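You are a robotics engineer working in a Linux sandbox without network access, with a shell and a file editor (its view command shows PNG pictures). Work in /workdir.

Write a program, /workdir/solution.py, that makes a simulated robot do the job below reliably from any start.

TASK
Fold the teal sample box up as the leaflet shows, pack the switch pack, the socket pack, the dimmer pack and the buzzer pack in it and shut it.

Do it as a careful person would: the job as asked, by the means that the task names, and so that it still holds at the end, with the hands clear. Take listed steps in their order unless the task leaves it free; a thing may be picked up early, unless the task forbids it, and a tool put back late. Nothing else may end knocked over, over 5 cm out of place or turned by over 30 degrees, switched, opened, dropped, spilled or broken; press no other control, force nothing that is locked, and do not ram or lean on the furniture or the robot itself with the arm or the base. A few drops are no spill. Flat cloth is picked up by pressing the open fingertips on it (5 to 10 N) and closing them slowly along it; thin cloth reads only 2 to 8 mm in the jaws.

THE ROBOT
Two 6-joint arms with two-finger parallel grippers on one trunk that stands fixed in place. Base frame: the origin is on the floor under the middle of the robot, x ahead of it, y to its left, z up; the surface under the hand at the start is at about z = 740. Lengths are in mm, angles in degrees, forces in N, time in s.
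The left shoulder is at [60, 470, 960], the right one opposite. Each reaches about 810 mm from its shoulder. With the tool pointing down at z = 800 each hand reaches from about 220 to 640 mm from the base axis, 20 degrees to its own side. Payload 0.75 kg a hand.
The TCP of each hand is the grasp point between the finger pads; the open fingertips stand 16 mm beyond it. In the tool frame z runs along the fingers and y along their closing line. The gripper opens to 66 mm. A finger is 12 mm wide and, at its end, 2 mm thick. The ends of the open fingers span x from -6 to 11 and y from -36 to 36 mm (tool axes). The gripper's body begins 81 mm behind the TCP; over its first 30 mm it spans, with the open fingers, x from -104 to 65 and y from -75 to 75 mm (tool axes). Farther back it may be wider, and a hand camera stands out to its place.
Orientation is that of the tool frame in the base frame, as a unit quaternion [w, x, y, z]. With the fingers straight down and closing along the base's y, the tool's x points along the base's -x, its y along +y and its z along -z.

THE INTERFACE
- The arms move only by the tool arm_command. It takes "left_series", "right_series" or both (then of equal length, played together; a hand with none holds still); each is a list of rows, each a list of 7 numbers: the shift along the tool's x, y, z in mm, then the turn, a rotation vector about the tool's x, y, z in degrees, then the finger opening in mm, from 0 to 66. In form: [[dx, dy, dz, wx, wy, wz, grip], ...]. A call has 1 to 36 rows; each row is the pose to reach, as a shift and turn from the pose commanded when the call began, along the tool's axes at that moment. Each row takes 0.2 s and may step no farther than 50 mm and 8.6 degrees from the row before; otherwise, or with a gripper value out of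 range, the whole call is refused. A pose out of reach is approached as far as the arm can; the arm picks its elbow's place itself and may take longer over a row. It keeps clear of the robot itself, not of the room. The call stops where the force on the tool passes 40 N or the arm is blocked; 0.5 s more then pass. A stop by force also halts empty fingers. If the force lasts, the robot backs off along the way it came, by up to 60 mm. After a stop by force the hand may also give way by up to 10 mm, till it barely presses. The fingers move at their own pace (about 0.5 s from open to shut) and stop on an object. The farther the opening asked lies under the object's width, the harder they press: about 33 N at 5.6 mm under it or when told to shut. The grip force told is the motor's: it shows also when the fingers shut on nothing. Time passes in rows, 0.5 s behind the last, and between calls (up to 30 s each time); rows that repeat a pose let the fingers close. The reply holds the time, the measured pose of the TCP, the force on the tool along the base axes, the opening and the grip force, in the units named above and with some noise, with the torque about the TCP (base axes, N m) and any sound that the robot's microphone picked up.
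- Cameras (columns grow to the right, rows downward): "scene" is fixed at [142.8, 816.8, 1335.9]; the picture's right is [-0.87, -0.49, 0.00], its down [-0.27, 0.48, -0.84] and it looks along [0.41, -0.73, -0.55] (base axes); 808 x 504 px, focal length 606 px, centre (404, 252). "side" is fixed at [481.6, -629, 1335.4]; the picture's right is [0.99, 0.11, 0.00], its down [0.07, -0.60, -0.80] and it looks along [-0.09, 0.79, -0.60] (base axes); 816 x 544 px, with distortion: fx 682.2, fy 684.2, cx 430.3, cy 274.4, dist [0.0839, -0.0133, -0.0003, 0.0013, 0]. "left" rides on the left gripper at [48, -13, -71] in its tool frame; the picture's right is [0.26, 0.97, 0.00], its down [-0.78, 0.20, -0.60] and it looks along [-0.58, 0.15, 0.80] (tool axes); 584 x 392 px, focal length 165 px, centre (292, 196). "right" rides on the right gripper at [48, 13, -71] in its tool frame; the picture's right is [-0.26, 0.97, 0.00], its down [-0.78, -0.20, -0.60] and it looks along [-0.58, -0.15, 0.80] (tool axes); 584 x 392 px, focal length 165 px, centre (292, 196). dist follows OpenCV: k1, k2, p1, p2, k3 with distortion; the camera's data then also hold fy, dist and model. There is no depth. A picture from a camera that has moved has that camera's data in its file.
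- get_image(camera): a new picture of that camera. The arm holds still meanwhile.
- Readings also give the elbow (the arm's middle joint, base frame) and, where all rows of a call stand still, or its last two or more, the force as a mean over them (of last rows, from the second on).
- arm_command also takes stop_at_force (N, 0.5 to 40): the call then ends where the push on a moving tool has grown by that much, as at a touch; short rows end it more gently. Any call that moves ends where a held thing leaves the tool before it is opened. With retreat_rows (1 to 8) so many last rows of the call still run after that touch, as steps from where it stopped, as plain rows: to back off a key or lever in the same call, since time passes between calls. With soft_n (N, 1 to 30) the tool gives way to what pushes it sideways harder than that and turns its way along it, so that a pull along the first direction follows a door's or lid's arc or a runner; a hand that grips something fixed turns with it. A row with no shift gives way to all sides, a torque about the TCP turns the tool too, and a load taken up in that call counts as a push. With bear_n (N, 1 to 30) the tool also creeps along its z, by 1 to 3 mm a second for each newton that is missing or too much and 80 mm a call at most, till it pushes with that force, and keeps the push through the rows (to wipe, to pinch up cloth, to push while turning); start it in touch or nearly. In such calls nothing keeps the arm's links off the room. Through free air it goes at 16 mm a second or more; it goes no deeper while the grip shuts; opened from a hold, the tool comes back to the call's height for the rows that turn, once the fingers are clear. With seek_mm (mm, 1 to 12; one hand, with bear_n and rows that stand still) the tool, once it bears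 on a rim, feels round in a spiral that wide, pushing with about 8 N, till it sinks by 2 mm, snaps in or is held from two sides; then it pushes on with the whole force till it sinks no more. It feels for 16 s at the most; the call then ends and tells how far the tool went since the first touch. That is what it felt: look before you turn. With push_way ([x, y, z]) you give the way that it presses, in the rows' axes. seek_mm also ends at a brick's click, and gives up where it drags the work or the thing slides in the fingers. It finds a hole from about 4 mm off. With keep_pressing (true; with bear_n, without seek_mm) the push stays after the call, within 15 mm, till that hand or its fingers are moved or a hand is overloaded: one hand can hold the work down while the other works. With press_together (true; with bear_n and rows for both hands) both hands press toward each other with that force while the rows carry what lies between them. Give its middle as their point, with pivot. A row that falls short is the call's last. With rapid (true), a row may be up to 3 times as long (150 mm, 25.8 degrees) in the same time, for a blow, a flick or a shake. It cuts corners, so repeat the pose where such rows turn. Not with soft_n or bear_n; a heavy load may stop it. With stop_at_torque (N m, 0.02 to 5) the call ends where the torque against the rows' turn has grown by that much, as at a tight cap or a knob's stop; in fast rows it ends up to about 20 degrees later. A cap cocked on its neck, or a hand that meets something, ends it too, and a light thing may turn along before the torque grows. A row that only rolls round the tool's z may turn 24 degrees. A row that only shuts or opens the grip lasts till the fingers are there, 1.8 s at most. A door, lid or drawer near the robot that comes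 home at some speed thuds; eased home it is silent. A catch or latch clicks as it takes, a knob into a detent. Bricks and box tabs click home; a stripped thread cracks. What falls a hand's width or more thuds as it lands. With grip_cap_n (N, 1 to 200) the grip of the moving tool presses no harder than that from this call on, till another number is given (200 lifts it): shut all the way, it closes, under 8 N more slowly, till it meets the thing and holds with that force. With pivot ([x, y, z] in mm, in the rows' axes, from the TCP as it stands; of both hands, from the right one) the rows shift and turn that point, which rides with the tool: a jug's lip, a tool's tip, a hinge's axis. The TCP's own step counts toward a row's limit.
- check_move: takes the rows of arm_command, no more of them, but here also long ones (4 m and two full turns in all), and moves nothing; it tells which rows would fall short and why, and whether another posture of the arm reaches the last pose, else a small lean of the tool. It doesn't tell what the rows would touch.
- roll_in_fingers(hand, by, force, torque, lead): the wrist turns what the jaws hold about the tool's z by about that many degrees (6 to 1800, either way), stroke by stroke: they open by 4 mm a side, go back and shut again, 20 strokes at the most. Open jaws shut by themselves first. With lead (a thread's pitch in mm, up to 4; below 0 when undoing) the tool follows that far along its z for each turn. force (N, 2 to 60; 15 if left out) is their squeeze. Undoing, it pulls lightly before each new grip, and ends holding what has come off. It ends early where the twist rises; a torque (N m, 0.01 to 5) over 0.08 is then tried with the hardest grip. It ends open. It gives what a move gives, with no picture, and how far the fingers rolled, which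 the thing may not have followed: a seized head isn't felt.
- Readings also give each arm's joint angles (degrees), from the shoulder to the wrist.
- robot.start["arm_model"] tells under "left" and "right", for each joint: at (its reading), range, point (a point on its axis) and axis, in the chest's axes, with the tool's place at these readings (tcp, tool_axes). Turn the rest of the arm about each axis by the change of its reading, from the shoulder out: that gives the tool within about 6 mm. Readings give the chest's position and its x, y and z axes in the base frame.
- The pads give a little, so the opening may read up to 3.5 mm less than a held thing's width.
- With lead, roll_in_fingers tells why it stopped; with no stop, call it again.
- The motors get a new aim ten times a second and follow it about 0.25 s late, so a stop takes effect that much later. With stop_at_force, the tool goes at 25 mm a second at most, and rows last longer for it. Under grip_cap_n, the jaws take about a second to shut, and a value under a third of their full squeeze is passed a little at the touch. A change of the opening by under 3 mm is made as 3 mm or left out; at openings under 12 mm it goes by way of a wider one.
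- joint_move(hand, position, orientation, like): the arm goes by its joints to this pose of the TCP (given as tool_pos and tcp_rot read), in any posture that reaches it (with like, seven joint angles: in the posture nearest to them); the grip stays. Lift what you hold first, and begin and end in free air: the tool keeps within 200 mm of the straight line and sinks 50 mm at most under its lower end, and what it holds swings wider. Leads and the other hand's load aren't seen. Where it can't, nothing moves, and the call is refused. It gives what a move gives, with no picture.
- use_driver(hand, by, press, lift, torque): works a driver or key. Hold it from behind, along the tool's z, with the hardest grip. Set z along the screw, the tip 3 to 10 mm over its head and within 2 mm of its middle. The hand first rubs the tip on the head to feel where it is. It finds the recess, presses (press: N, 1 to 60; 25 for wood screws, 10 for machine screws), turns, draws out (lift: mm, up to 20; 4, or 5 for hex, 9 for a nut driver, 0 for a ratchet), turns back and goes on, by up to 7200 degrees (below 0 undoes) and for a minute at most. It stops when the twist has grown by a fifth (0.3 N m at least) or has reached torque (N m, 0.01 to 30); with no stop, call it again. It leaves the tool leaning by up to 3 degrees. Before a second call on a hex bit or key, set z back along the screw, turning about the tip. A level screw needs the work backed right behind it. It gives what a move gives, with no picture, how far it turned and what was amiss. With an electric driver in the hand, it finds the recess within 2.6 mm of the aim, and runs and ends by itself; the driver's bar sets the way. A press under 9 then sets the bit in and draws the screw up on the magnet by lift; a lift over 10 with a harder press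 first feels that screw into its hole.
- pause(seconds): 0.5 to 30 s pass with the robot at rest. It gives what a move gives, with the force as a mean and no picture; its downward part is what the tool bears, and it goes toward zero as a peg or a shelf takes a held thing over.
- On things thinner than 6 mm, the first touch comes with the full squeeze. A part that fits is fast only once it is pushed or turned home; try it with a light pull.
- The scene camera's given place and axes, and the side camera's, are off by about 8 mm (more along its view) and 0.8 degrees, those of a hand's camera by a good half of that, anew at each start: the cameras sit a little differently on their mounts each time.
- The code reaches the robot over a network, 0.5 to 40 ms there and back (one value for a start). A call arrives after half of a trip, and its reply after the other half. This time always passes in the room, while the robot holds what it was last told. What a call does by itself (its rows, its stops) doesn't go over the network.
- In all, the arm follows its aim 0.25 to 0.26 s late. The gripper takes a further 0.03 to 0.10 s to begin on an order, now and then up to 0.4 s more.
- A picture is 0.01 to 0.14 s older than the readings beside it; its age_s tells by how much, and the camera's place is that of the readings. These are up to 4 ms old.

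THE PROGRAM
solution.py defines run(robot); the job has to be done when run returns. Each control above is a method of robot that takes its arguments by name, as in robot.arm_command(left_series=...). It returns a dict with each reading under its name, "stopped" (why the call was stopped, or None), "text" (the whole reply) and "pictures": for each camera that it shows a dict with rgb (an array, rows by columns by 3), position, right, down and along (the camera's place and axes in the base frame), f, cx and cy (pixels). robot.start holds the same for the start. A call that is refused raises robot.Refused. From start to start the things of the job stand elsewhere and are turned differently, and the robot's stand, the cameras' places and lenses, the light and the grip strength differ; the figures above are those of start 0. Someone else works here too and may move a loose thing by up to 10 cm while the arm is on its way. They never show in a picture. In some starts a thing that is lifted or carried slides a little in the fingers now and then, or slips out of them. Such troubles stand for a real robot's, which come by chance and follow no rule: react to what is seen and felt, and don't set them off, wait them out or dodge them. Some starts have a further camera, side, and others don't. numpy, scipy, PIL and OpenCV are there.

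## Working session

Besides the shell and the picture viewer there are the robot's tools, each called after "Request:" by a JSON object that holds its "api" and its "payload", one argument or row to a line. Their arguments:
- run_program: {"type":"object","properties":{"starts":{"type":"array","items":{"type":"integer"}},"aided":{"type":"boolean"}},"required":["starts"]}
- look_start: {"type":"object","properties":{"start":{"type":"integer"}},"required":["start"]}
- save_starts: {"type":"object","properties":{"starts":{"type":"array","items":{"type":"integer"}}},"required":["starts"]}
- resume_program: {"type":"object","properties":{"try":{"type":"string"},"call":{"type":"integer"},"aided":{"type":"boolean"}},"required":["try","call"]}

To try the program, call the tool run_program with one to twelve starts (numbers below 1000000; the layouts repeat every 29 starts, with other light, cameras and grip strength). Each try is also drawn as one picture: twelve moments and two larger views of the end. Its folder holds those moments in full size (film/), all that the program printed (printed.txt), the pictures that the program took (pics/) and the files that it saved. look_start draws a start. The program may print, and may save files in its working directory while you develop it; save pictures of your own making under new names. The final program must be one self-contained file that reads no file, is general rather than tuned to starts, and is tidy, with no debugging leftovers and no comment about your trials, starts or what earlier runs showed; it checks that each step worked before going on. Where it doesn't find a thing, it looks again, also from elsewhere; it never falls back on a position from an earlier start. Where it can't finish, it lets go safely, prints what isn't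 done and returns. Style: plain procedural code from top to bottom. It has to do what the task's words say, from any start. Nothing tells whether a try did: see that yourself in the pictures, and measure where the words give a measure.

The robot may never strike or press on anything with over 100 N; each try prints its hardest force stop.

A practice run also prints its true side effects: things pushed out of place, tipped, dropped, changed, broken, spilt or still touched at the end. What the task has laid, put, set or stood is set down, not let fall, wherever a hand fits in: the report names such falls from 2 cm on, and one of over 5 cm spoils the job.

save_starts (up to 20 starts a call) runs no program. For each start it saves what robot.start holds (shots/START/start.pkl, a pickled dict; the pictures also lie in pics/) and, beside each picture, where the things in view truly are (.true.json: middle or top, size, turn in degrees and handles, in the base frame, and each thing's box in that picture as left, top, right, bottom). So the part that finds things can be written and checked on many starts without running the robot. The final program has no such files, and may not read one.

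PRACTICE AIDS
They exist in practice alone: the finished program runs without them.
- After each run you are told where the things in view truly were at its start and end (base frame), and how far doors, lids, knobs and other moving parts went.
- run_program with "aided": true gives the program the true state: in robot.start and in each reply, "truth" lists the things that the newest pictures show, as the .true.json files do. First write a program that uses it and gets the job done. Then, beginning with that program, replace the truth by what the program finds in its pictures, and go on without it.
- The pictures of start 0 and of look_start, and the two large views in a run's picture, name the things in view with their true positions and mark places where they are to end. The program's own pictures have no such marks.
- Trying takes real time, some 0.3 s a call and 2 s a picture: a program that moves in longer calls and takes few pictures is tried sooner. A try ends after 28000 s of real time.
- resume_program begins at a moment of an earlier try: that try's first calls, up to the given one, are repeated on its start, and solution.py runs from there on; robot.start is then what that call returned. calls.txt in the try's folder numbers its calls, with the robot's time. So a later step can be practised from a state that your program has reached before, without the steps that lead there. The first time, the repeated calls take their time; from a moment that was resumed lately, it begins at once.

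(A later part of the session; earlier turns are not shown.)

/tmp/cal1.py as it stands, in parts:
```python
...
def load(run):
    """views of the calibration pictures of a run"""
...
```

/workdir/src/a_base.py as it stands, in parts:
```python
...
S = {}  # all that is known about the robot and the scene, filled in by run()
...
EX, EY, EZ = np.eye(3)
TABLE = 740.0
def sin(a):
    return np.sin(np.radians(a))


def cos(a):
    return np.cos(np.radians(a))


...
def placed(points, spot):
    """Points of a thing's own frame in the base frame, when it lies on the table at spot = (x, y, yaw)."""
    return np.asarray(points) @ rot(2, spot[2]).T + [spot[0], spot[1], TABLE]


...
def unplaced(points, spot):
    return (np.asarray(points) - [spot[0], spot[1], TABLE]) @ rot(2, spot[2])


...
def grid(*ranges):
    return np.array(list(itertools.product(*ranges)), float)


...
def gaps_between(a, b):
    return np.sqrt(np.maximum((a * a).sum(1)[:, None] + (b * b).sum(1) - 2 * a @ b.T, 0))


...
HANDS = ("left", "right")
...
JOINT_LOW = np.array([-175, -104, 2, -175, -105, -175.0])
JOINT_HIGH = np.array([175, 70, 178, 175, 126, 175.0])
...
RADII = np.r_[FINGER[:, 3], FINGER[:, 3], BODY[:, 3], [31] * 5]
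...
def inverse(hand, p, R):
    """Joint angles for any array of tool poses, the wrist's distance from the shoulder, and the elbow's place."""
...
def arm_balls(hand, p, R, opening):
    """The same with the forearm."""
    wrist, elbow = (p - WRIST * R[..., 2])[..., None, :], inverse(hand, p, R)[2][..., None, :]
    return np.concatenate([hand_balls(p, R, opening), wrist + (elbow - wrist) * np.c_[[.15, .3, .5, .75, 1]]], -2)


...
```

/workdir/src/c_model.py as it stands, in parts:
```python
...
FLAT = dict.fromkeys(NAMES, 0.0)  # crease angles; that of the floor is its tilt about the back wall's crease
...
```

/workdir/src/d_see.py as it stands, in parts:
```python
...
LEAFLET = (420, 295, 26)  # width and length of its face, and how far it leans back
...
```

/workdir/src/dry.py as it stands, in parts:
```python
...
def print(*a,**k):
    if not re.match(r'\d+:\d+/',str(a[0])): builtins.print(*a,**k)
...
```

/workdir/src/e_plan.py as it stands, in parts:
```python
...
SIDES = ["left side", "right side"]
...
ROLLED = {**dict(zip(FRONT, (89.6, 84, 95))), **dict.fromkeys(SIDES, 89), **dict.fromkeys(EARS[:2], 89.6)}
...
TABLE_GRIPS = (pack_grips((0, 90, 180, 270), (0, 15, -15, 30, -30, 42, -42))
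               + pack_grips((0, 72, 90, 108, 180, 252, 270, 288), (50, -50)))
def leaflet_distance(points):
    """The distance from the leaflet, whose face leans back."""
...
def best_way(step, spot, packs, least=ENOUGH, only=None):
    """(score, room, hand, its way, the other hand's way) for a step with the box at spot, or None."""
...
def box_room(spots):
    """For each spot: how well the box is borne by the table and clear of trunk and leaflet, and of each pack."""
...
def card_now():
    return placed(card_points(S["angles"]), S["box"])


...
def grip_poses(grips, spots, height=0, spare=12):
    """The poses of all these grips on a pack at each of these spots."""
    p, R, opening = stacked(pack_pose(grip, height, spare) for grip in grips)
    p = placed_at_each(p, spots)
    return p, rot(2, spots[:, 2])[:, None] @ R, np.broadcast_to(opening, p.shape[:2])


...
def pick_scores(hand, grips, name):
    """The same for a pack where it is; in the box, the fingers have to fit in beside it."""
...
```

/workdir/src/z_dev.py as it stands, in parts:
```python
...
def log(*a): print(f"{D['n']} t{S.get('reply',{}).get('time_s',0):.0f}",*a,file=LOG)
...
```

```bash
cd /workdir/src; cat z_dev.py; ls /workdir/runs/071_start1040/ | head -40; cat study.py
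```

```text
# ======== dev hooks
import sys,pickle,time,traceback
D=dict(n=0,last={},t0=time.process_time(),obs=[])
SHORT={'left side':'LS','right side':'RS','left front ear':'LF','right front ear':'RF','left back ear':'LB','right back ear':'RB','front wall':'FW','wall top':'WT','inner wall':'IW','back wall':'BW','lid':'LID','left wing':'LW','right wing':'RW','flap':'FL'}
LOG=open('log.txt','w',buffering=1)
def f0(v): return ' '.join(f'{x:.0f}' for x in v)
def f1(v): return ' '.join(f'{x:.1f}' for x in v)
def tangles():
    T={t['name'].replace('teal sample box','').strip().replace('lid wing','wing').replace('lid flap','flap'):t for t in (D.get('truth') or [])}
    return T,{n:T[n]['now'] for n in SHORT if n in T and 'now' in T[n]}
def tline():
    T,A=tangles();out=[]
    if '' in T:
        b=T[''];k=f"{f0(b['centre'][:2])} y{b['yaw']:.0f} z{b['centre'][2]-740:.0f} t{b['tilt']}"
        if k!=D['last'].get('b'): D['last']['b']=k;out.append(k)
    for n,a in A.items():
        if abs(a-D['last'].get(n,0))>=1: D['last'][n]=a;out.append(f'{SHORT[n]}={a:.0f}')
    for n in PACK_COLOURS:
        if n in T:
            k=f"{f0(T[n]['centre'])} y{T[n]['yaw']:.0f} t{T[n]['tilt']}"
            if k!=D['last'].get(n): D['last'][n]=k;out.append(n[:3]+':'+k)
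    return ' '.join(out)
def log(*a): print(f"{D['n']} t{S.get('reply',{}).get('time_s',0):.0f}",*a,file=LOG)
class Proxy:
    def __init__(s,r): s.r=r;s.start=r.start;s.Refused=r.Refused;D['truth']=r.start.get('truth')
    def __getattr__(s,k):
        def f(**a):
            D['c']=D.get('c',0)+1
            if D['c']>CALLS: raise KeyError('call limit')
            r=getattr(s.r,k)(**a);D['n']+=1;D['truth']=r.get('truth') or D.get('truth');return r
        return f
_go=go
def go(hand,poses,*a,**k):
    ok=_go(hand,poses,*a,**k);fr=sys._getframe(1);r=S['reply'];m=measured(hand)
    log(f"{fr.f_code.co_name}:{fr.f_lineno}",hand[0],'+['+f0(unplaced(tip_of(m,1),S['box']))+'] -['+f0(unplaced(tip_of(m,-1),S['box']))+']',f"e{norm(tip_of(m)-tip_of(wanted(hand))):.1f} w{m[2]:.1f} F{norm(np.array(r[hand+'_ft_force'])):.0f} |",tline(),*[l[:90] for l in r['text'].split('\n') if l and not re.match(r'(left|right)_|time_s|chest|stop|force stops|.*joints allow',l)],'' if ok else 'STOP '+str(r['stopped'])[:80])
    return ok
_track=track_box
def track_box(view,spot,unsure):
    f=_track(view,spot,unsure);A=tangles()[1]
    D['obs'].append(dict(n=D['n'],view={k:view[k] for k in('camera','rgb','dist','at','f','centre','axes','clear')},spot=spot,unsure=unsure,angles=dict(S['angles']),true=A,tb=tangles()[0].get('')))
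    log(' track',view['camera'],f and f"d[{f1(f['spot']-S['box'])}] at {f1(f['spot'])} n{f['count']} s{f['share']:.2f} "+' '.join(f"{SHORT[n]}={f['angles'][n]:.0f}/{A.get(n,-1):.0f}"+(f"~{f['spread'][(9+NAMES.index(n),)*2]**.5:.1f}" if n in unsure else '') for n in SHORT if n in unsure or abs(f['angles'][n]-A.get(n,f['angles'][n]))>4))
    return f
_look=look
def look(c):
    p=c in HANDS and measured(c)[0];v=_look(c)
    if c in HANDS and norm(measured(c)[0]-p)>.5: log(' crept',f1(measured(c)[0]-p))
    return v
def logged(name,show=lambda r:r):
    fn=globals()[name]
    def w(*a,**k):
        t=time.process_time();r=fn(*a,**k);log(' '+name,*[x for x in a if isinstance(x,str)],show(r),f'{time.process_time()-t:.1f}s');return r
    globals()[name]=w
np.set_printoptions(precision=1,suppress=True,linewidth=200)
logged('plan_for');logged('better_spot',lambda r:r and (r[0],[l[-1] for l in r[1]]));logged('best_carry');logged('free_path',lambda r:(len(r[0]),round(r[1],1)))
logged('arm_errors',lambda r:(round(r.cost),np.abs(r.fun).max().round(1),r.x[24:],r.x[:6],r.x[12:18]));logged('fit_blank',lambda f:f and (int(f['count']),round(f['share'],2)));logged('survey',lambda r:(S['packs'],S['leaflet'],S['edge']))
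_lfp=look_for_pack
def look_for_pack(name,hand=None):
    r=_lfp(name,hand);t=tangles()[0].get(name);sz,fl=stance_of(name)
    log(' found',name[:3],r,f0(S['packs'][name]),f"h{sz[2]:.0f}+{fl:.0f}",t and f"true {f0(t['centre'])} y{t['yaw']:.0f} t{t['tilt']}",*(['in',f0(on_floor(S['packs'][name]))] if is_inside(S['packs'][name]) else []));return r
def mark(i): pickle.dump((D['n'],{k:v for k,v in S.items() if k not in('robot','rooms','reply')}|{'reply':{k:v for k,v in S['reply'].items() if k!='pictures'},'rooms':{}}),open(f'state_{i}.pkl','wb'))
def marking(name):
    fn=globals()[name]
    def w(*a,**k):
        D[name]=D.get(name,0)+1;mark(name+str(D[name]));return fn(*a,**k)
    globals()[name]=w
for _n in ('lift_front','roll_over','squeeze_shut','seat_tabs','swing_lid','press_lid'): marking(_n)
def marked(i,text,action):
    def w(*a):
        if i: mark(i)
        log('STEP',i,text);action(*a)
        print(f"{i}:{D['n']}/{S['reply'].get('time_s',0):.0f}s",end=' ')
    return w
STEPS=[(t,marked(i,t,f),a) for i,(t,f,a) in enumerate(STEPS)]
_run=run
def run(robot):
    global STEPS
    STEPS=STEPS[FIRST:LAST+1]
    if STATE:
        D['n'],s=min((pickle.loads(bytes.fromhex(x)) for x in STATE),key=lambda x:sum(norm(np.subtract(x[1]['reply'][h+'_tool_pos'],robot.start[h+'_tool_pos'])) for h in HANDS));S.update({'stance':{},'packed':{}},**s);[S[h].setdefault('push',None) for h in HANDS]
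    if 'experiment' in globals(): STEPS=[('experiment',experiment,())]
    try: _run(Proxy(robot))
    except Exception as e: log(traceback.format_exc());print('CRASH',repr(e)[:100],[(f.name,f.lineno) for f in traceback.extract_tb(e.__traceback__)[-3:]])
    print(f"cpu {time.process_time()-D['t0']:.0f}",' '.join(f'{SHORT[n]}={a:.0f}' for n,a in tangles()[1].items()))
    for o in D['obs']: o['view']['rgb']=cv2.imencode('.png',o['view']['rgb'])[1];o['view']['clear']=cv2.imencode('.png',o['view']['clear'])[1]
    pickle.dump(D['obs'],open('obs.pkl','wb'))
calls.txt
film
film.png
log.txt
obs.pkl
pics
printed.txt
solution.py
state_1.pkl
state_10.pkl
state_11.pkl
state_12.pkl
state_2.pkl
state_3.pkl
state_4.pkl
state_5.pkl
state_6.pkl
state_7.pkl
state_8.pkl
state_9.pkl
state_lift_front1.pkl
state_roll_over1.pkl
state_roll_over2.pkl
state_seat_tabs1.pkl
state_seat_tabs2.pkl
state_squeeze_shut1.pkl
state_squeeze_shut2.pkl
# planner over layouts, following the real flow with the moves stubbed
import sys,time,pickle,glob
exec(''.join(open(f).read()+'\n\n' for f in sorted(glob.glob('/workdir/src/[a-h]_*.py'))))
np.set_printoptions(precision=0,suppress=True)
Ls=pickle.load(open('/workdir/tmp/layouts.pkl','rb'))
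out=[]
def rest(h): pass
def let_up(): S['holding']=None
def see_box(*a,**k): pass
def at_rest(h): return True
def carry(name,hand,grip,goal):
    S['packs'][name]=np.array(goal)+(0 if is_inside(goal) else rng.normal(size=3)*[3,3,2]);out.append(f'{name[:2]}{hand[0].upper()}'+(str(on_floor(goal)[:2]).replace(' ','') if is_inside(goal) else str(goal[:2])));return True
def slide_box(struck,legs):
    if not all(put_aside(name, swept_by(legs)) for name in struck): return
    S['box']=legs[-1][-1]+rng.normal(size=3)*[4,4,1];out.append(f"->{S['box']}L{len(legs)}")
def do(st,**after):
    h,w,hp=plan_for(st);r=best_way(st,S['box'],S['packs'],-9);r=r[1] if r else -99
    out.append(st.replace('left ','l').replace('right ','r')[:2]+f'{h[0].upper()}{r:.0f}' if r<7 or st in('roll','lid') else '.');S['angles'].update(after)
def fold_panel(n):
    if is_raised(n): tip_tray('tip down',(42,))
    do(n,**{n:60 if n=='flap' else 88})
def fold_ear(n): do(n,**{n:88})
def tip_tray(st,a): do(st,**{"floor":min(a[-1],35),"back wall":35});out.append("T")
def press_tabs_home(): do('press')
if __name__=='__main__':
  for s in map(int,sys.argv[1:] or range(29)):
    rng=np.random.default_rng(s);b,P,L,E=Ls[s%29];sh=rng.normal(size=3)*[6,6,.5];b=b+sh;P={k:v+sh+rng.normal(size=3)*[2,2,1] for k,v in P.items()};E=E+rng.normal(size=3)*[4,4,1];S.update(box=b,packs=dict(P),leaflet=L,edge=E,angles=dict(FLAT),rooms={},holding=None,shunned=set(),plan=None,stance={},packed={});t=time.time();out.clear()
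    S.update({h:dict(offset=rng.normal(size=6)*[1,.5,.7,2.5,1.2,2]) for h in HANDS})
    along=unplaced([[*thing[:2], TABLE] for thing in [b,*P.values()]],E)[:,1];S["table's span"]=along.min()-45,along.max()+200
    try:
        fold_sides()
        for n in EARS: fold_ear(n)
        do('inner wall');do('roll',**ROLLED);fold_back_wall();fold_lid_parts()
        for n in PACK_COLOURS: pack_in(n)
        do('lid')
    except GiveUp as e: out.append('!!!'+str(e))
    print(s,*[o for o in out if o[:2] not in('sw','so','di','bu','.','T')],round(time.time()-t),flush=True)
```

```bash
cd /workdir/src; sed -n 330,660p g_skill.py; cat h_main.py
```

```text
    settle(hand, 1.2)
    go(hand, poses[1:2], touching=True)
    go(hand, poses[1:2], push=4 * inward, hold=1)
    go(hand, poses[2:5], push=5 * inward + 1.5 * EZ, step=5)
    go(hand, poses[5:], push=2 * inward, step=10, hold=1)
    go(hand, [on_box(lift_pose(way, *point)) for point in ((-88, 41), (-105, 37), (-128, 34), (-132, 90))], step=10)


def roll_over(hand, way):
    """Stand the front wall up, and take the inner wall over the ears and down inside. The push it takes, or None."""
    go(hand, [on_box(roll_pose(way, *row)) for row in STAND_UP[:2]], grip_cap_n=30)
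    settle(hand, 1.5)
    go(hand, [on_box(roll_pose(way, *row)) for row in STAND_UP[2:]], touching=True, step=12)
    for attempt in range(3):
        down = [on_box(shifted(roll_pose(way, *row), -2 * attempt * EY)) for row in ROLL_DOWN]
        push = bear(hand, down, 11 + 3 * attempt)
        if push is not None:
            return push
        go(hand, [shifted(down[0], 8 * EZ)], touching=True)
    return None


def squeeze_shut(hand, way, push):
    """Squeeze the inner wall to the front wall till its tabs stand over their slots. Whether they do."""
    for height in (28, 23, 18):
        go(hand, [on_box(front_pose(way, -65.5, height, 0))], push=push - 2 * EZ, hold=9, grip_cap_n=200)
        if width(hand) < 9.8:
            return width(hand) > 5
        go(hand, [on_box(front_pose(way, -63.5, height - 5, 0, width(hand) + 4))], push=push - 3 * EZ, hold=2)
    return False


def press_top(hand, top, forces):
    """Press on the top of the rolled wall. False if the fingertips go down beside it."""
    go(hand, [top], step=4, touching=True)
    for force in forces:
        if tip_of(measured(hand))[2] < TABLE + 45 or not go(hand, [top], push=-force * EZ, hold=1):
            break
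    return tip_of(measured(hand))[2] > TABLE + 45


def seat_tabs(hand, way):
    """While one hand holds the rolled wall together, the other presses on its top till the tabs click home."""
    other, helper = OTHER[hand], best_way("seat", S["box"], (), -3, (hand, way))
    if helper is None:
        return
    go(hand, [measured(hand)[:2] + (0,)], push=-11 * EZ, grip_cap_n=15)
    let_up()
    S["holding"] = hand, way
    S["angles"].update(ROLLED, **{"wall top": 60, "inner wall": 120})
    travel(other, on_box(seat_pose(helper[4], 30)))
    for aside in (0, -4, 4, -8, 8):
        aside += unplaced(tip_of(measured(hand)), S["box"])[1] + 66
        above, top = (on_box(seat_pose(helper[4], height, aside)) for height in (8, -3))
        go(other, [above])
        settle(other, 1.2)
        on_top = press_top(other, top, (7, 14, 21))
        if on_top:
            held = measured(hand)[:2]
            for force in (10, 6):
                go(hand, [held + (0,)], hold=3, touching=True, grip_cap_n=force)
            go(hand, [held + (opening,) for opening in (12, 12, 12, 16, 16)], touching=True)
            go(other, [top], push=-20 * EZ, hold=2)
        go(other, [shifted(above, 3 * EZ)])
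        if on_top or S["clicks"]:
            break
    go(other, [shifted(above, 30 * EZ), shifted(above, 30 * EZ - 50 * above[1][:, 2])])
    rest(other)
    S["holding"] = None


def roll_front():
    """Stand the front wall up, roll the inner wall over the ears and seat its tabs."""
    for _ in range(9):
        if S["angles"]["front wall"] < 8:
            fold_panel("inner wall")
        hand, way, helper = plan_for("roll")
        make_way(hand, press_pose(helper))
        if not hold_down(OTHER[hand], helper, lambda height: press_pose(helper, height), 16):
            continue
        if not come_to(hand, lift_pose(way, -168, 85)):
            continue
        if S["angles"]["front wall"] < 25:
            lift_front(hand, way)
            see_box(hand, {"front wall": 8}, [{"front wall": angle} for angle in (0, 28, 44)])
            continue
        S["clicks"] = 0
        push = roll_over(hand, way)
        if push is not None and squeeze_shut(hand, way, push):
            seat_tabs(hand, way)
        p, R, _ = measured(hand)
        go(hand, [(p, R, S[hand]["opening"])], touching=True)
        go(hand, [(p + height * EZ, R, 56) for height in (0, 0, 0, 0, 0, 40, 75)])
        if S["clicks"]:
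            S["angles"].update(ROLLED)
        see_box(hand, guesses=[ROLLED] + [{**dict.fromkeys(SIDES, 81), **dict(zip(FRONT, angles))} for angles in (
            (52, 32, 70), (50, 10, 58), (15, 5, 65)) if not S["clicks"]])
        if S["clicks"] and S["angles"]["front wall"] > 80:
            S["angles"].update(ROLLED)
            S.update(locked=tuple(ROLLED), pinches=3)
            S["shunned"].update(way for way in choices(EARS[0])[1][0] if way[0][1] < 100)
            return
    raise GiveUp("the front wall's tabs do not click home")


def press_tabs(hand, way, aside=0):
    """Press the front wall's tabs home with one hand. Whether it bore on the wall's top."""
    rest(OTHER[hand])
    if not come_to(hand, seat_pose(way, 40)):
        return False
    go(hand, [on_box(seat_pose(way, 8, aside))])
    settle(hand, 1.2)
    pressed = press_top(hand, on_box(seat_pose(way, -3, aside)), (7, 14, 20, 25))
    go(hand, [on_box(seat_pose(way, height, aside)) for height in (10, 50)])
    S["pinches"] *= not pressed
    return pressed


def mind_tabs():
    """Each pinch on the front wall eases its tabs: after a few, press them home if a hand can where the box is."""
    way = S["locked"] and S["pinches"] >= 3 and S["angles"]["floor"] < 5 and best_way("press", S["box"], S["packs"])
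    if way:
        press_tabs(*way[2:4])


def press_tabs_home():
    """Press the front wall's tabs home, or roll the wall again if it has opened."""
    for aside in (0, 0, -4, 4):
        hand, way, _ = plan_for("press")
        if press_tabs(hand, way, aside):
            return
    S["locked"] = ()
    see_box(hand, guesses=[{}, SPRUNG])
    if S["angles"]["front wall"] < 80:
        roll_front()


def tip_tray(step, angles):
    """Take the tray by its front wall, and tip it about the back wall's crease through these angles."""
    for _ in range(4):
        mind_tabs()
        hand, way, _ = plan_for(step)
        if not come_to(hand, tip_up_pose(way, S["angles"]["floor"], 34, 70)):
            continue
        start = S["angles"]["floor"]
        S["pinches"] += 1
        go(hand, [on_box(tip_up_pose(way, start, 34, 50))])
        held = pinch(hand, tip_up_pose(way, start, 34), 11, 200)
        if held:
            for end in angles:
                arc = np.linspace(start, end, int(abs(end - start) / 4) + 2)[1:]
                go(hand, [on_box(shifted(tip_up_pose(way, a), -3 * EZ * (end > start))) for a in arc], touching=True)
                start = end
        go(hand, [on_box(tip_up_pose(way, start, 34, height)) for height in (0, 0, 0, 45, 75)])
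        back = max(S["angles"]["back wall"], 33 * held)
        see_box(hand, guesses=[{"floor": 0, "back wall": back - less} for less in (0, 10 * held)] + [
            {"floor": a, "back wall": a} for a in (26, 34, 42) if start > 0])
        if held:
            return
    raise GiveUp("the tray cannot be tipped")


def fold_back_wall():
    """Crease the back wall by tipping the tray up, and leave the tray tipped so that the lid lies on the table."""
    see_box(min(HANDS, key=at_rest), dict.fromkeys(EARS[2:], 8))
    for name in EARS[2:]:
        if S["angles"][name] < 81:
            fold_ear(name)
    make_room(["tip up", *LID_PARTS, "tip down"], 5)
    tip_tray("tip up", (96, 38 if roomy_steps(LID_PARTS, S["box"], ENOUGH)[0] else 0))
    if S["angles"]["back wall"] < 20:
        raise GiveUp("the back wall does not stay up")


def fold_lid_parts():
    """Fold the wings and the flap, with the tray tipped so that the lid lies on the table."""
    for k, name in enumerate(LID_PARTS):
        for _ in range(3):
            if not roomy_steps([name], S["box"], ENOUGH)[0]:
                if S["angles"]["floor"] > 5:
                    tip_tray("tip down", (0,))
                make_room(["tip down", *LID_PARTS[k:]], 2)
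            if is_raised(name):
                tip_tray("tip down", (42,))
            if not is_raised(name):
                break
            fold_back_wall()
        fold_panel(name)
    if S["angles"]["floor"] > 5:
        tip_tray("tip down", (0,))
    press_tabs_home()


# ---------------------------------------------------------------- packing and shutting

def next_move(name):
    """The (hand, grip, goal) that takes a pack into the box, or else to a spot from where that can be done."""
    places = free_places()
    if not len(places):
        raise GiveUp(f"the box has no room left for the {name}")
    reach = {hand: grip_scores(hand, BOX_GRIPS, places, name) > 0 for hand in HANDS}
    move = not is_tipped(name) and best_carry(name, places, BOX_GRIPS, 4 * sum(reach[hand].any(1) for hand in HANDS))
    if move:
        return move
    spots = free_spots(name)
    onward = np.max([np.where(reach[hand].any(0), grip_scores(hand, BOX_GRIPS, spots, name), -99).max(1)
                     for hand in HANDS], 0)
    good = (onward > 14) | is_tipped(name) | is_inside(S["packs"][name])
    return best_carry(name, spots[good], grips_for(name), -onward[good].clip(0))


def open_the_way(name):
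    """Give a hand room to take a pack, and slide the box to where that hand reaches into it."""
    for hand in HANDS:
        if pick_scores(hand, grips_for(name), name).max() > 0:
            make_room(["pack by the " + hand])
            return
    spot = S["packs"][name]
    for other in [other for other in S["packs"] if other != name and norm((S["packs"][other] - spot)[:2]) < 130][:1]:
        put_aside(other, placed(grid((-60, 60), (-60, 60), [15]), spot))


def pack_in(name):
    """Put a pack in the box, and see that it lies flat in its place. One that has fallen is taken up again."""
    if not S["packed"]:
        make_room(["pack", "lid"], 2)
    for attempt in range(12):
        move = next_move(name)
        done = move and carry(name, *move)
        spot, (size, floor) = S["packs"][name], stance_of(name)
        in_place = done and size is PACK and norm((spot - move[2])[:2]) < 9
        if is_inside(spot) and floor + size[2] < 46 and (in_place or not move or attempt > 6):
            S["packed"][name] = on_floor(S["packs"].pop(name))
            return
        if not move:
            open_the_way(name)
    raise GiveUp(f"the {name} cannot be brought into the box")


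def swing_start():
    """The angles of the back wall and the lid, and the place on the lid, at which its swing begins."""
    back, lid = S["angles"]["back wall"] - 9, np.clip(S["angles"]["lid"] - 5, 0, 45)
    return back, lid, 110 if lid < 15 else max(22, (42 - 50 * sin(back)) / sin(back + lid))


def get_behind_lid(hand, way, helper):
    """Set the other hand before the box, so that it cannot slide, and this one behind the lid."""
    behind = shifted(lid_pose(way, *swing_start()), [0, 40, 0])
    make_way(hand, guide_pose(helper, -75, 35))
    if not come_to(OTHER[hand], guide_pose(helper, -85, 110)):
        return False
    go(OTHER[hand], [on_box(guide_pose(helper, y, z)) for y, z in ((-85, 110), (-82, 35), (-75, 35))])
    S["holding"] = OTHER[hand], helper
    if not come_to(hand, shifted(behind, 95 * EZ)):
        return False
    go(hand, [on_box(behind)])
    return True


def swing_lid(hand, way):
    """Stand the back wall up and swing the lid over. Whether the rear finger gets down behind the back wall."""
    back, lid, along = swing_start()
    rising = [(angle, lid, along) for angle in np.linspace(back, 90, 12)]
    go(hand, [on_box(lid_pose(way, *row)) for row in (*rising, *np.linspace(rising[-1], (90, 55, 58), 11))],
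       touching=True)
    go(hand, [on_box(corner_pose(way, 36, 6))], hold=1, touching=True)
    S["holding"] = None
    return tip_of(measured(hand), way[0])[2] < TABLE + 49


def tuck_flap(hand, way, helper):
    """Bring the lid down from its back corner, while the other hand guides the flap in behind the front wall."""
    other = OTHER[hand]
    go(other, [on_box(guide_pose(helper, *point)) for point in ((-90, 45), (-120, 85), (-115, 125))])
    go(hand, [on_box(corner_pose(way, 37))], touching=True)
    go(other, [on_box(guide_pose(helper, -96, 115))])
    settle(other, 2)
    go(other, [on_box(guide_pose(helper, -48, 82))], step=10, touching=True)
    for tilt, point in ((33, (-50, 73)), (30, (-52, 66)), (27, (-54, 63))):
        go(other, [on_box(guide_pose(helper, *point))], touching=True)
        go(hand, [on_box(corner_pose(way, tilt))], touching=True)
    go(other, [on_box(guide_pose(helper, *point)) for point in ((-100, 75), (-130, 110))])
    go(hand, [on_box(corner_pose(way, 13))], hold=2, touching=True)
    press_lid(hand, way, 14, 66)


def press_lid(hand, way, y, opening):
    """Press the lid home with the front fingertip, and come off it gently."""
    go(hand, [on_box(lid_hand(way, y, 52.5, 4, opening, -1))], push=-1.5 * EZ, hold=2, step=5)
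    go(hand, [on_box(lid_hand(way, y + 2, z, 4, opening, -1)) for z in (53, 54.5, 56, 58, 61, 65, 70, 80)
              for _ in range(2)], touching=True)


def is_shut(hand, way):
    """Look at the lid from behind, where the least gap shows."""
    travel(hand, on_box(shifted(corner_pose(way, 37), [0, 90, 60])))
    known, locked = S["angles"], S["locked"]
    S.update(angles={**known, **SHUT}, locked=[name for name in NAMES if name != "lid"])
    fit = track_box(look(hand), S["box"], {"lid": 6})
    S.update(angles=known, locked=locked)
    return fit is not None and fit["share"] > 0.58 and fit["angles"]["lid"] > 85


def shut_lid():
    """Shut the lid, and press it down again till it is seen to stay."""
    for _ in range(7):
        hand, way, helper = plan_for("lid")
        y = next((y for y in (-30, -15, 0) if stroke_room(
            hand, stacked(lid_hand(way, y, z, 4, 0, -1) for z in (53, 120)), S["box"], ()) > ROOMY), 14)
        if S["angles"]["back wall"] + S["angles"]["lid"] >= 160:
            if not come_to(hand, lid_hand(way, y, 120, 4, 0, -1)):
                continue
        elif not get_behind_lid(hand, way, helper):
            continue
        elif swing_lid(hand, way):
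            tuck_flap(hand, way, helper)
            S["angles"].update(SHUT)
        else:
            go(hand, [shifted(wanted(hand), rot(2, S["box"][2]) @ [0, 60, up]) for up in (60, 180)])
        if S["angles"]["back wall"] + S["angles"]["lid"] >= 160:
            go(hand, [on_box(lid_hand(way, y, 85, 4, 0, -1))], hold=2)
            settle(hand, 1.5)
            press_lid(hand, way, y, 0)
            if is_shut(hand, way):
                return
        see_box(hand, {"lid": 6}, [SHUT] + [{"back wall": back, "lid": lid, "flap": flap} for back, lid, flap in (
            (87, 72, 98), (72, 55, 60), (52, 52, 60), (33, 10, 60), (14, 60, 60))], higher=110)
    raise GiveUp("the lid does not stay shut")
# ---------------------------------------------------------------- the job

WORK = [*SIDES, *EARS, "inner wall", "roll", "tip up", *LID_PARTS, "tip down", "press", "pack", "lid"]
STEPS = [("find the things", look_round, ()), ("fold the sides up", fold_sides, ()),
         *((f"turn the {name} in", fold_ear, (name,)) for name in EARS),
         ("roll the front wall over", roll_front, ()), ("fold the back wall up", fold_back_wall, ()),
         ("fold the lid's wings and flap", fold_lid_parts, ()),
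         *((f"put the {name} in", pack_in, (name,)) for name in PACK_COLOURS), ("shut the lid", shut_lid, ())]


def hands_clear():
    """Set down what a hand carries, open each hand where it is, lift it and take it out of the way."""
    S["holding"] = None
    for hand in HANDS:
        if len(S[hand]["cargo"]):
            go(hand, [shifted(wanted(hand), (TABLE + 12 - tip_of(wanted(hand))[2]) * EZ)], stop_at_force=15)
            S[hand]["cargo"] = np.zeros((0, 3))
        p, R, opening = measured(hand)
        if tip_of((p, R, opening))[2] < TABLE + 100:
            go(hand, [(p + height * EZ, R, min(opening + 12, 66)) for height in (1, 1, 1, 80)])
    for hand in HANDS:
        rest(hand)


def run(robot):
    S["robot"] = robot
    todo = list(STEPS)
    try:
        while todo:
            _, action, arguments = todo[0]
            action(*arguments)
            todo.pop(0)
    except (GiveUp, robot.Refused) as reason:
        print(f"Stopped: {reason}. Not done: " + "; ".join(step[0] for step in todo) + ".")
    try:
        hands_clear()
    except (GiveUp, robot.Refused) as reason:
        print(f"The hands stay above the table: {reason}.")
```

```bash
cd /workdir/src; cat > /tmp/far.py <<'EOF'
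import sys,time,pickle,glob
exec(''.join(open(f).read()+'\n\n' for f in sorted(glob.glob('/workdir/src/[a-h]_*.py'))))
np.set_printoptions(precision=0,suppress=True,linewidth=200)
n,s=pickle.load(open('/workdir/runs/071_start1040/state_12.pkl','rb'));S.update(s)
name='buzzer pack';S['packs'][name]=np.array([658,102,135.])
print(S['leaflet'],S['edge'],S['box'],LEAFLET)
spots=S['packs'][name][None]
for hand in HANDS:
    p,R,op=grip_poses(TABLE_GRIPS,spots)
    for k,g in enumerate(TABLE_GRIPS):
        out=[]
        for up in (0,70):
            q,st,_=inverse(hand,p[0,k]+up*EZ,R[0,k]);b=arm_balls(hand,p[0,k]+up*EZ,R[0,k],op[0,k])
            ld=leaflet_distance(b)-RADII
            out.append((round(603-st),round(ld.min()),int(ld.argmin()),round(2*np.minimum(q-JOINT_LOW,JOINT_HIGH-q).min()),round((b[8:,2]-TABLE+8-RADII[8:]).min()),round(2*q[4]-6)))
        if out[0][0]>-15: print(hand,g,out)
EOF
python3 /tmp/far.py; sed -n '/^def pack_grips/,/^def squared/p;/^def squared/,/^$/p;/^def pack_pose/,/^$/p;/^def arm_balls/,/^$/p;/^def hand_balls/,/^$/p' a_base.py b_move.py c_model.py; grep -n "RADII\b.*=\|^BALLS\|^HAND" -A4 a_base.py | head -40
```

```text
[474. 288.  50.] [102. 102.  45.] [334.  -2.   1.] (420, 295, 26)
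left (90, -30, np.float64(42.0)) [(-2, -13, 12, -16, 60, 107), (-4, 17, 12, -8, 130, 126)]
left (90, -42, np.float64(42.0)) [(31, -20, 12, 11, 39, 49), (32, 10, 12, 26, 109, 61)]
left (270, 30, np.float64(42.0)) [(4, -16, 8, -5, 57, 95), (3, 15, 8, 7, 127, 110)]
left (270, 42, np.float64(42.0)) [(36, -23, 8, 13, 24, 46), (37, 8, 8, 28, 94, 58)]
left (72, -50, np.float64(42.0)) [(25, -20, 13, 4, 25, 67), (29, -11, 12, 20, 95, 74)]
left (90, -50, np.float64(42.0)) [(48, -25, 12, 16, 25, 27), (52, 5, 12, 32, 95, 36)]
left (108, -50, np.float64(42.0)) [(53, -12, 3, 18, 25, 13), (57, 18, 2, 34, 95, 25)]
left (252, 50, np.float64(42.0)) [(28, -56, 14, 4, 2, 66), (32, -26, 14, 21, 72, 73)]
left (270, 50, np.float64(42.0)) [(52, -28, 8, 16, 2, 26), (57, 2, 8, 33, 72, 34)]
left (288, 50, np.float64(42.0)) [(57, -13, 6, 18, 2, 10), (62, 16, 6, 35, 72, 21)]
def hand_balls(p, R, opening):
    """The middles of the balls that cover a hand, for any array of poses."""
    finger = FINGER[:, :3] + np.asarray(opening)[..., None, None] / 2 * EY
    body = np.broadcast_to(BODY[:, :3], finger.shape[:-2] + (len(BODY), 3))
    return p[..., None, :] + np.concatenate([finger, finger * [1, -1, 1], body], -2) @ np.swapaxes(R, -1, -2)

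def arm_balls(hand, p, R, opening):
    """The same with the forearm."""
    wrist, elbow = (p - WRIST * R[..., 2])[..., None, :], inverse(hand, p, R)[2][..., None, :]
    return np.concatenate([hand_balls(p, R, opening), wrist + (elbow - wrist) * np.c_[[.15, .3, .5, .75, 1]]], -2)

def pack_grips(turns, leans, size=PACK):
    """The grips (turn, lean, width) on a pack that stands with this size."""
    return [(turn, lean, size[round(turn / 90) % 2]) for turn in turns for lean in leans]


def squared(way, tipped=False):
def squared(way, tipped=False):
    """The grip on a pack once the jaws have turned it square; a tipped pack is leant over till it would lie down."""
    return 90 * round(way[0] / 90), way[1] - 52 * np.sign(way[1]) * (tipped and way[2] > PACK[2]), way[2]

def pack_pose(way, height=0, spare=12):
    """A grip on a pack, in the pack's frame; turn 0 and 180 take it by its length."""
    turn, lean, _ = way
    R = rot(2, turn + 90) @ rot(1, lean) @ DOWN
    point = (height + 12) * EZ + 8 * sin(lean) * (rot(2, turn + 90) @ -EX)
    return aim(point, R[:, 2], R[:, 1], pack_width(way) + spare)
123:HANDS = ("left", "right")
124-OTHER = {"left": "right", "right": "left"}
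125-SIDE = {"left": 1, "right": -1}
126-SHOULDER = {hand: np.array([60.0, 470 * SIDE[hand], 960]) for hand in HANDS}
127-UPPER, CRANK, FORE, WRIST = 300.0, 59.55, 300.0, 199.7
--
136:RADII = np.r_[FINGER[:, 3], FINGER[:, 3], BODY[:, 3], [31] * 5]
137-CHEST = (200, 835)  # front and top of the trunk's plate
138-
139-
140-def forward(hand, q):
```

View /workdir/runs/071_start1040/film.png

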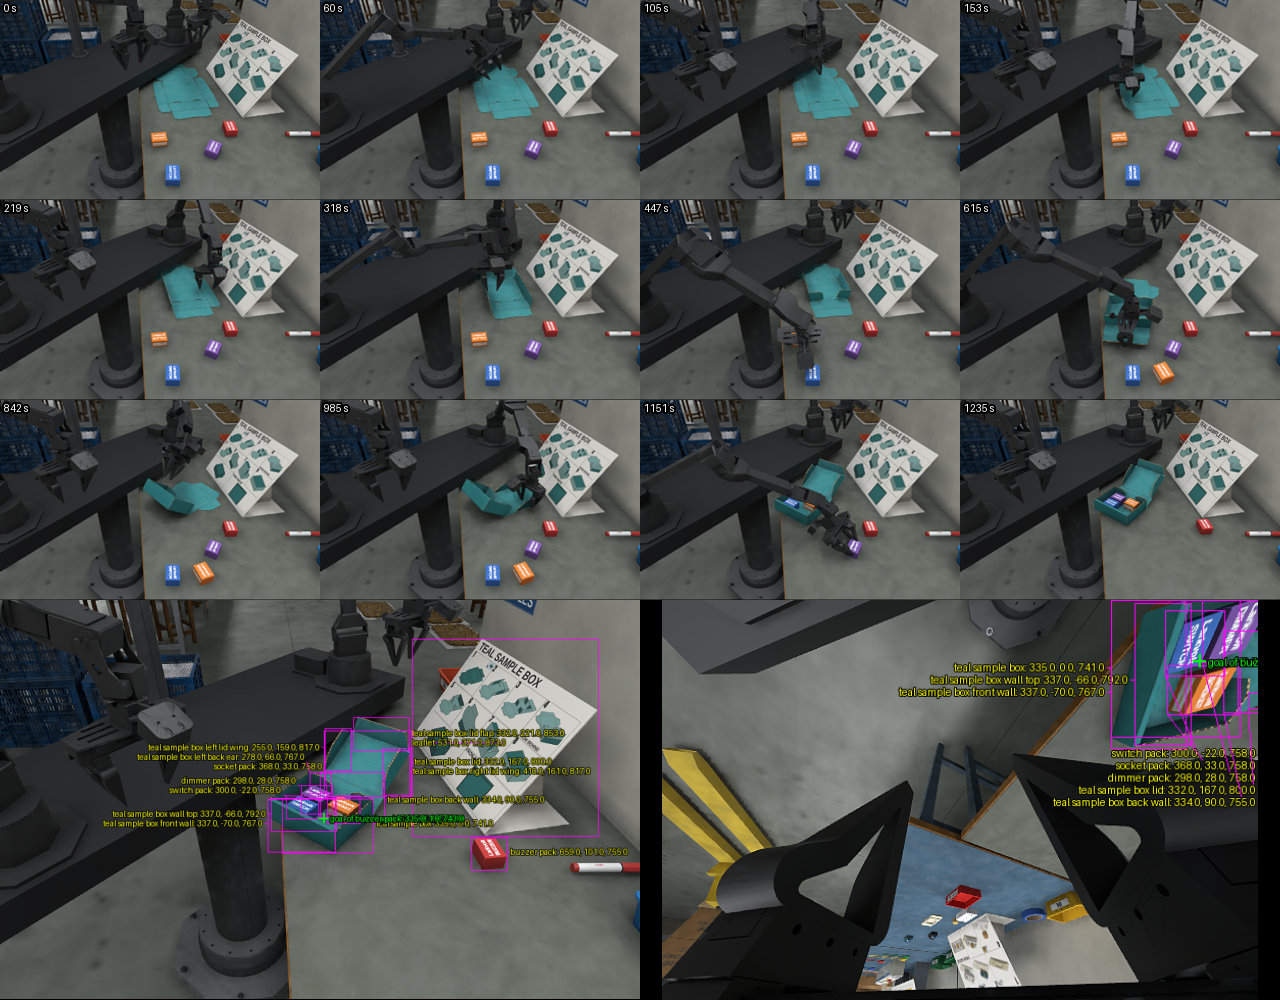

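```bash
cd /workdir/src; cat > /tmp/jump.py <<'EOF'
import glob,re,numpy as np
for d in sorted(glob.glob('/workdir/runs/0[5-7]*_start*')):
    try: L=open(d+'/log.txt').read().split('\n')
    except: continue
    last={};out=[]
    for l in L:
        if '|' not in l: continue
        head,t=l.split('|',1);fn=head.split()[2].split(':')[0]
        m=re.match(r' (-?\d+) (-?\d+) y(-?\d+) z',t)
        it=[('box',*map(int,m.groups()))] if m else []
        it+=[(a,int(x),int(y),int(w)) for a,x,y,z,w in re.findall(r'([a-z]{3}):(-?\d+) (-?\d+) (\d+) y(-?\d+)',t) if int(z)<757]
        for a,x,y,w in it:
            if a in last:
                dd=np.hypot(x-last[a][0],y-last[a][1])
                if dd>18 and (a=='box' and fn in('travel','lever','settle','hold_down') and int(head.split()[0])<100 or a!='box' and fn in('take','settle')): out.append(f"{head.split()[0]}:{fn}:{a}{dd:.0f}/{w-last[a][2]}@{x},{y}")
            last[a]=(x,y,w)
    if out: print(d.split('/')[-1],*out)
EOF
python3 /tmp/jump.py | tail -40; ls -d /workdir/runs/0[5-7]*_start* | wc -l
```

```text
062_start24 76:travel:box20/0@493,131
062_start26 70:lever:box23/4@541,185
063_start11 82:lever:box28/3@417,170 623:take:dim60/1@541,-80 624:settle:dim28/1@561,-99
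063_start23 686:settle:swi218/-284@364,257 686:settle:soc276/203@522,245
063_start24 94:lever:box25/0@491,133
063_start28 109:take:dim60/0@392,112
064_start35 680:take:buz84/2@500,-112
064_start52 630:take:swi61/3@348,-9 631:settle:swi24/0@338,13
066_start63 65:lever:box19/5@454,237 670:take:soc87/-1@380,-142
066_start65 567:take:swi89/-5@522,-219
066_start68 702:take:dim63/-2@408,-155 703:settle:dim28/4@423,-179
066_start73 725:take:soc76/2@276,-1
068_start1032 68:lever:box23/2@471,241
068_start1033 637:take:swi83/-6@563,13
068_start1035 79:lever:box26/1@527,180
071_start1036 355:take:soc80/8@243,-127
071_start1038 636:take:swi55/0@422,-160
071_start1039 62:lever:box23/2@485,136
071_start1040 758:take:buz58/5@658,102
123
```

```bash
cd /workdir/src; cat > /tmp/st2.py <<'EOF'
import sys,time,pickle,glob
exec(''.join(open(f).read()+'\n\n' for f in sorted(glob.glob('/workdir/src/[a-h]_*.py'))))
np.set_printoptions(precision=0,suppress=True)
Ls=pickle.load(open('/workdir/tmp/layouts.pkl','rb'))
bad=tot=pb=pt=0
for s in range(29):
    rng=np.random.default_rng(s);b,P,L,E=Ls[s]
    S.update(box=b,packs=dict(P),leaflet=L,edge=E,angles=dict(FLAT),rooms={},holding=None,shunned=set(),plan=None,stance={},packed={})
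    S.update({h:dict(offset=np.zeros(6)) for h in HANDS})
    o=[]
    for k in range(30):
        a=rng.uniform(0,360);r=rng.uniform(40,100);spot=b+[r*cos(a),r*sin(a),rng.uniform(-15,15)]
        sp,g=box_room(spot[None])
        if sp[0]<-5 or min(x[0] for x in g.values())<0: continue
        tot+=1
        if not any(best_way(n,spot,(),0) for n in SIDES): bad+=1;o.append(spot)
    S['box']=np.array([330.,100,0]);S['angles'].update(ROLLED);po=[]
    for n in P:
        for k in range(12):
            a=rng.uniform(0,360);r=rng.uniform(40,100);spot=P[n]+[r*cos(a),r*sin(a),rng.uniform(-15,15)]
            pts=placed(grid((-27,27),(-21,21),(0,30)),spot)
            if leaflet_distance(pts).min()<3 or unplaced(pts,E)[:,0].min()<0 or gaps_between(pts,card_now()).min()<60: continue
            S['packs']={n:spot};pt+=1
            if max(pick_scores(h,TABLE_GRIPS,n).max() for h in HANDS)<=0: pb+=1;po.append(spot)
    print(s,b,len(o),*o[:2],'|',len(po),*po[:3])
print(bad,tot,pb,pt)
EOF
python3 /tmp/st2.py
```

```text
0 [437. 186. -22.] 1 [518. 176. -17.] | 0
1 [368. 171. -19.] 0 | 0
2 [394. 111.  22.] 0 | 0
3 [336. 114.  71.] 0 | 7 [622.  -7. -80.] [678.  -3.  79.] [710. 101.  86.]
4 [367.  97. -29.] 0 | 1 [638. -31. -16.]
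5 [436. 237.  -8.] 0 | 0
6 [391. 158.  -6.] 0 | 0
7 [381. 102.  11.] 0 | 0
8 [431. 108. -23.] 2 [453.  18. -26.] [418.  50. -30.] | 0
9 [ 494.  318. -182.] 0 | 4 [629.  13.  26.] [691. -64.  29.] [695. -53.  18.]
10 [442. 204.   2.] 0 | 0
11 [396. 187. -44.] 0 | 1 [ 696.  -81. -132.]
12 [342. 135.   2.] 0 | 0
13 [321. 156.  18.] 1 [261. 195.   7.] | 6 [592. 171.  73.] [665. 191.  67.] [ 763. -184. -163.]
14 [475. 219.   1.] 0 | 2 [652. -29. -27.] [661. -19. -28.]
15 [428.  32.  33.] 5 [477.  -9.  25.] [436. -55.  29.] | 0
16 [423. 178.  14.] 0 | 0
17 [448. 244.  -8.] 0 | 3 [664. -38.  92.] [667. -44.  94.] [619. -31.  96.]
18 [389. 192.  12.] 0 | 1 [655. -89. -23.]
19 [374. 140.  16.] 0 | 0
20 [501. 175.  15.] 3 [532.  92.  -0.] [558. 169.  13.] | 0
21 [407. 179.  -7.] 0 | 0
22 [428.  41.  14.] 8 [482. -31.   1.] [447. -21.   2.] | 0
23 [444. 230. -27.] 0 | 0
24 [463. 141. -16.] 6 [495. 109.  -9.] [498.  66. -19.] | 3 [652. -70. 157.] [ 691. -101.  146.] [ 710. -100.  171.]
25 [345. 157.  48.] 0 | 5 [666. -29. -82.] [686. -90. -82.] [708. -86. -77.]
26 [510. 190.  -4.] 0 | 1 [662. -15. -76.]
27 [370. 164.  18.] 0 | 1 [619. -18. -78.]
28 [268. 348.  33.] 0 | 0
26 600 35 1198
```

```bash
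cd /workdir/src; cat b_move.py; sed -n '/^def press_pose/,/^$/p;/^def aim/,/^$/p' c_model.py a_base.py; cat exp_drop.py; cat mk.py
```

```text
# ---------------------------------------------------------------- moving

GIVE = 0.0573 / np.radians([200, 220, 220, 60, 100, 20])  # degrees that each joint yields to a load


def slack_at(q):
    """From how far to how far friction and the arm's weight leave each joint off its command."""
    shoulder = 0.86 + 1.1 * sin(q[1] + 11) + 0.83 * sin(q[1] + q[2])
    return np.array([[-.14, .1, -.1, -.17, -.27, -.22], [.14, shoulder, .8, .17, .27, .22]])


def joints_at(hand, q, p, R, doubt):
    """Joint angles near q, by about this doubt, that bring the tool to a pose."""
    p0, R0 = forward(hand, q)
    weights = 1 / np.repeat([0.12, 0.06], 3)
    J, miss = jacobian(hand, q) * weights[:, None], np.r_[p - p0, log_rot(R @ R0.T)]
    return q + np.linalg.solve(J.T @ J + np.eye(6) / doubt ** 2, J.T @ (miss * weights))


def joint_reading(reply, hand):
    """The joint angles, made finer with the tool's pose that was read beside them."""
    R = Rotation.from_quat(np.roll(reply[hand + "_tcp_rot"], -1)).as_matrix()
    return joints_at(hand, np.delete(reply[hand + "_joint angles"], 2), reply[hand + "_tool_pos"], R, 0.035)


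def rest_at(hand, q, sagged=True):
    S[hand].update(read=q, at=q, wanted=q, command=q - sagged * slack_at(q).mean(0), load=0, push=None)


def wanted(hand):
    """The pose that the hand was last sent to."""
    return *forward(hand, S[hand]["wanted"] + S[hand]["offset"]), S[hand]["opening"]


def measured(hand):
    return *forward(hand, S[hand]["read"] + S[hand]["offset"]), S["reply"][hand + "_width"]


def tip_of(pose, finger=0):
    return pose[0] + pose[1] @ (TIP + finger * pose[2] / 2 * EY)


def reaches(hand, pose):
    """Whether an arm gets to a pose with enough to spare that it can still push there."""
    q, stretch, _ = inverse(hand, *pose[:2])
    q = q - S[hand]["offset"]
    return stretch < 603 and np.minimum(q - JOINT_LOW, JOINT_HIGH - q).min() > 1.5


def in_steps(hand, poses, step, turn):
    p, R, _ = wanted(hand)
    path = []
    for p1, R1, opening in poses:
        swing = log_rot(R.T @ R1)
        count = max(1, int(np.ceil(max(norm(p1 - p) / step, norm(swing) / turn) - 1e-6)))
        path += [(p + (p1 - p) * k, R @ exp_rot(swing * k), opening) for k in np.arange(1, count + 1) / count]
        p, R = p1, R1
    return path


def rows_for(hand, path, push):
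    """The rows that make the soft arm follow a path and push with a force, and the state that they end in."""
    arm = S[hand]
    p0, R0 = forward(hand, arm["command"])
    q, slack = arm["at"], np.clip(arm["at"] - arm["command"] + arm["load"], *slack_at(arm["at"]))
    rows, load = [], np.zeros(6)
    for p, R, opening in path:
        goal = np.clip(inverse(hand, p, R)[0] - arm["offset"], JOINT_LOW, JOINT_HIGH)
        low, high = slack_at(goal)
        slack, q = np.clip(slack - 12 * (goal - q) * (high - low), low, high), goal
        if push is not None:
            load = jacobian(hand, q, TIP)[:3].T @ push * GIVE
            slack = np.clip(slack - 4 * load * (high - low), low, high)
        command = np.clip(q - slack + load, JOINT_LOW + 0.2, JOINT_HIGH - 0.2)
        p, R = forward(hand, command)
        rows.append([*((p - p0) @ R0), *log_rot(R0.T @ R), float(np.clip(opening, 0, 66))])
    return np.array(rows), dict(wanted=q, at=q, command=command, load=load, push=push, opening=rows[-1][6])


def go(hand, poses, push=None, hold=0, step=22, turn=5.5, touching=False, carrying=False, **options):
    """Move a hand through poses of the base frame. False if it falls short or, when carrying, the load slips."""
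    path = in_steps(hand, poses, step, turn)
    path += path[-1:] * hold
    arm, calls = S[hand], 0
    while path and calls < 12:
        rows, end = rows_for(hand, path[:30], push)
        jumps = np.diff(np.vstack([np.zeros(7), rows]), axis=0)
        parts = np.ceil(np.maximum(norm(jumps[:, :3]) / 46, norm(jumps[:, 3:6]) / 8.2) + 1e-9).astype(int)
        if parts.sum() > 36 and len(rows) > 1:
            count = max(1, (parts.cumsum() <= 36).sum())
            (rows, end), jumps, parts = rows_for(hand, path[:count], push), jumps[:count], parts[:count]
        series = [(row - jump * k / n * np.r_[np.ones(6), 0]).tolist()
                  for row, jump, n in zip(rows, jumps, parts) for k in range(n)[::-1]]
        reply = S["reply"] = S["robot"].arm_command(**{hand + "_series": series}, **options)
        S["clicks"] += len(re.findall(r"click", " ".join(re.findall(r"heard:.*", reply["text"]))))
        stop, calls, before = reply["stopped"] or "", calls + 1, arm["read"]
        for either in HANDS:
            S[either]["read"] = joint_reading(reply, either)
        if not stop and "out of reach" in reply["text"]:
            rest_at(hand, arm["read"])
            arm.update(command=arm["command"] + end["load"], load=end["load"], opening=end["opening"])
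            return False
        if stop:
            reset, other, pressing = "measured one" in stop, wanted(OTHER[hand]), S[OTHER[hand]]["push"]
            for either in HANDS if reset else [hand]:
                rest_at(either, S[either]["read"], sagged=not reset)
            row = int(re.search(r"row (\d+)|$", stop)[1] or 1)
            arm["opening"] = series[min(row, len(series)) - 1][6]
            if reset and pressing is not None:
                go(OTHER[hand], [other], push=pressing)
            if carrying or "left the tool" not in stop:
                return False
            path = path[min((parts.cumsum() < row).sum(), len(path) - 1):]
            continue
        arm.update(end)
        if push is None and not touching:
            q, slack, (low, high) = arm["read"], end["wanted"] - end["command"], slack_at(end["wanted"])
            dragged = ((slack <= low + 1e-6) | (slack >= high - 1e-6)) & (np.abs(q - before) > 0.2)
            miss = q - end["wanted"]
            learnt = end["command"] + 0.7 * miss.clip(-.5, .5) + miss - miss.clip(-1.2, 1.2)
            arm.update(at=q, command=np.where(dragged, learnt, q - np.clip(q - end["command"], low, high)))
        path = path[len(rows):]
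    return not path


def settle(hand, within=0.8):
    """Repeat the last pose till the fingertips are there."""
    for _ in range(3):
        if norm(tip_of(measured(hand)) - tip_of(wanted(hand))) < within:
            break
        go(hand, [wanted(hand)])


def bear(hand, poses, most):
    """Take the fingertips down through poses against a load of at most so much. Gives the load; None if they stick."""
    push = -2 * EZ
    for pose in poses:
        for _ in range(5):
            go(hand, [pose], push=push, step=6)
            miss, J = tip_of(wanted(hand)) - tip_of(measured(hand)), jacobian(hand, S[hand]["read"], TIP)[:3]
            push = np.clip(push + 0.7 * np.linalg.solve(J * GIVE @ J.T, miss), [-5, -5, -most], [5, 5, 0])
            if miss[2] > -4.5:
                break
        else:
            return None
    return push


def width(hand):
    return S["reply"][hand + "_width"]


def press_pose(way, height=0):
    """Shut fingertips on a point, with the hand leaning toward an azimuth."""
    point, azimuth, lean, roll = way
    R = rot(2, azimuth) @ rot(1, lean) @ DOWN @ rot(2, roll)
    return on_corner(aim(np.add(point, height * EZ), R[:, 2], R[:, 1], 0))

def aim(point, z, y, opening, finger=0, squeeze=0):
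    """The pose with tool axes z and y that has the middle between the fingertips, or finger +1 or -1, at point."""
    R = frame(z, np.asarray(y, float))
    return point - R @ (TIP + finger * opening / 2 * EY), R, max(opening - squeeze, 0)

import random
RNG=random.Random(1);DROPS={}
_travel=travel
def travel(hand,goal,carrying=False):
    if carrying and len(S[hand]['cargo']) and is_inside(goal[0]) and DROPS.get(len(S['packed']),0)<1:
        DROPS[len(S['packed'])]=1
        path,_=free_path(hand,goal);path=in_steps(hand,path,25,8)
        k=max(1,len(path)-RNG.randint(0,6))
        go(hand,path[:k]+[shifted(p,0,66) for p in (path[k:]+path[-1:]*3)[:3]],step=46,turn=8)
        log('DROP');return False
    return _travel(hand,goal,carrying)
def experiment():
    RNG.seed(SEED+int(S['box'][0]))
    for n in PACK_COLOURS: log('PACK',n);pack_in(n)
    log('STEP 13');shut_lid()
SEED=1
# mk.py final | mk.py LAST | mk.py LAST runs(comma) FIRST [state-name [exp.py]]
import sys,glob,pickle
a=sys.argv[1:];src=''.join(open(f).read().rstrip()+'\n\n\n' for f in sorted(glob.glob('/workdir/src/[a-h]_*.py'))).rstrip()+'\n'
if a[:1]!=['final']:
    st=[];first=0
    if len(a)>1:
        first=int(a[2])
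        for r in a[1].split(','):
            for d in glob.glob('/workdir/runs/'+r+('' if 'start' in r else '*')):
                for f in glob.glob(f'{d}/state_{a[3] if len(a)>3 else first}.pkl'): b=open(f,'rb').read();st.append(b.hex());print('resume',d.split('/')[-1],pickle.loads(b)[0])
    src+=open('/workdir/src/z_dev.py').read()+(open(a[4]).read() if len(a)>4 else '')+f"CALLS={__import__('os').environ.get('CALLS',9999)}\nFIRST,LAST,STATE={first},{int(a[0]) if a else 99},{st!r}\n"
open('/workdir/solution.py','w').write(src)
```

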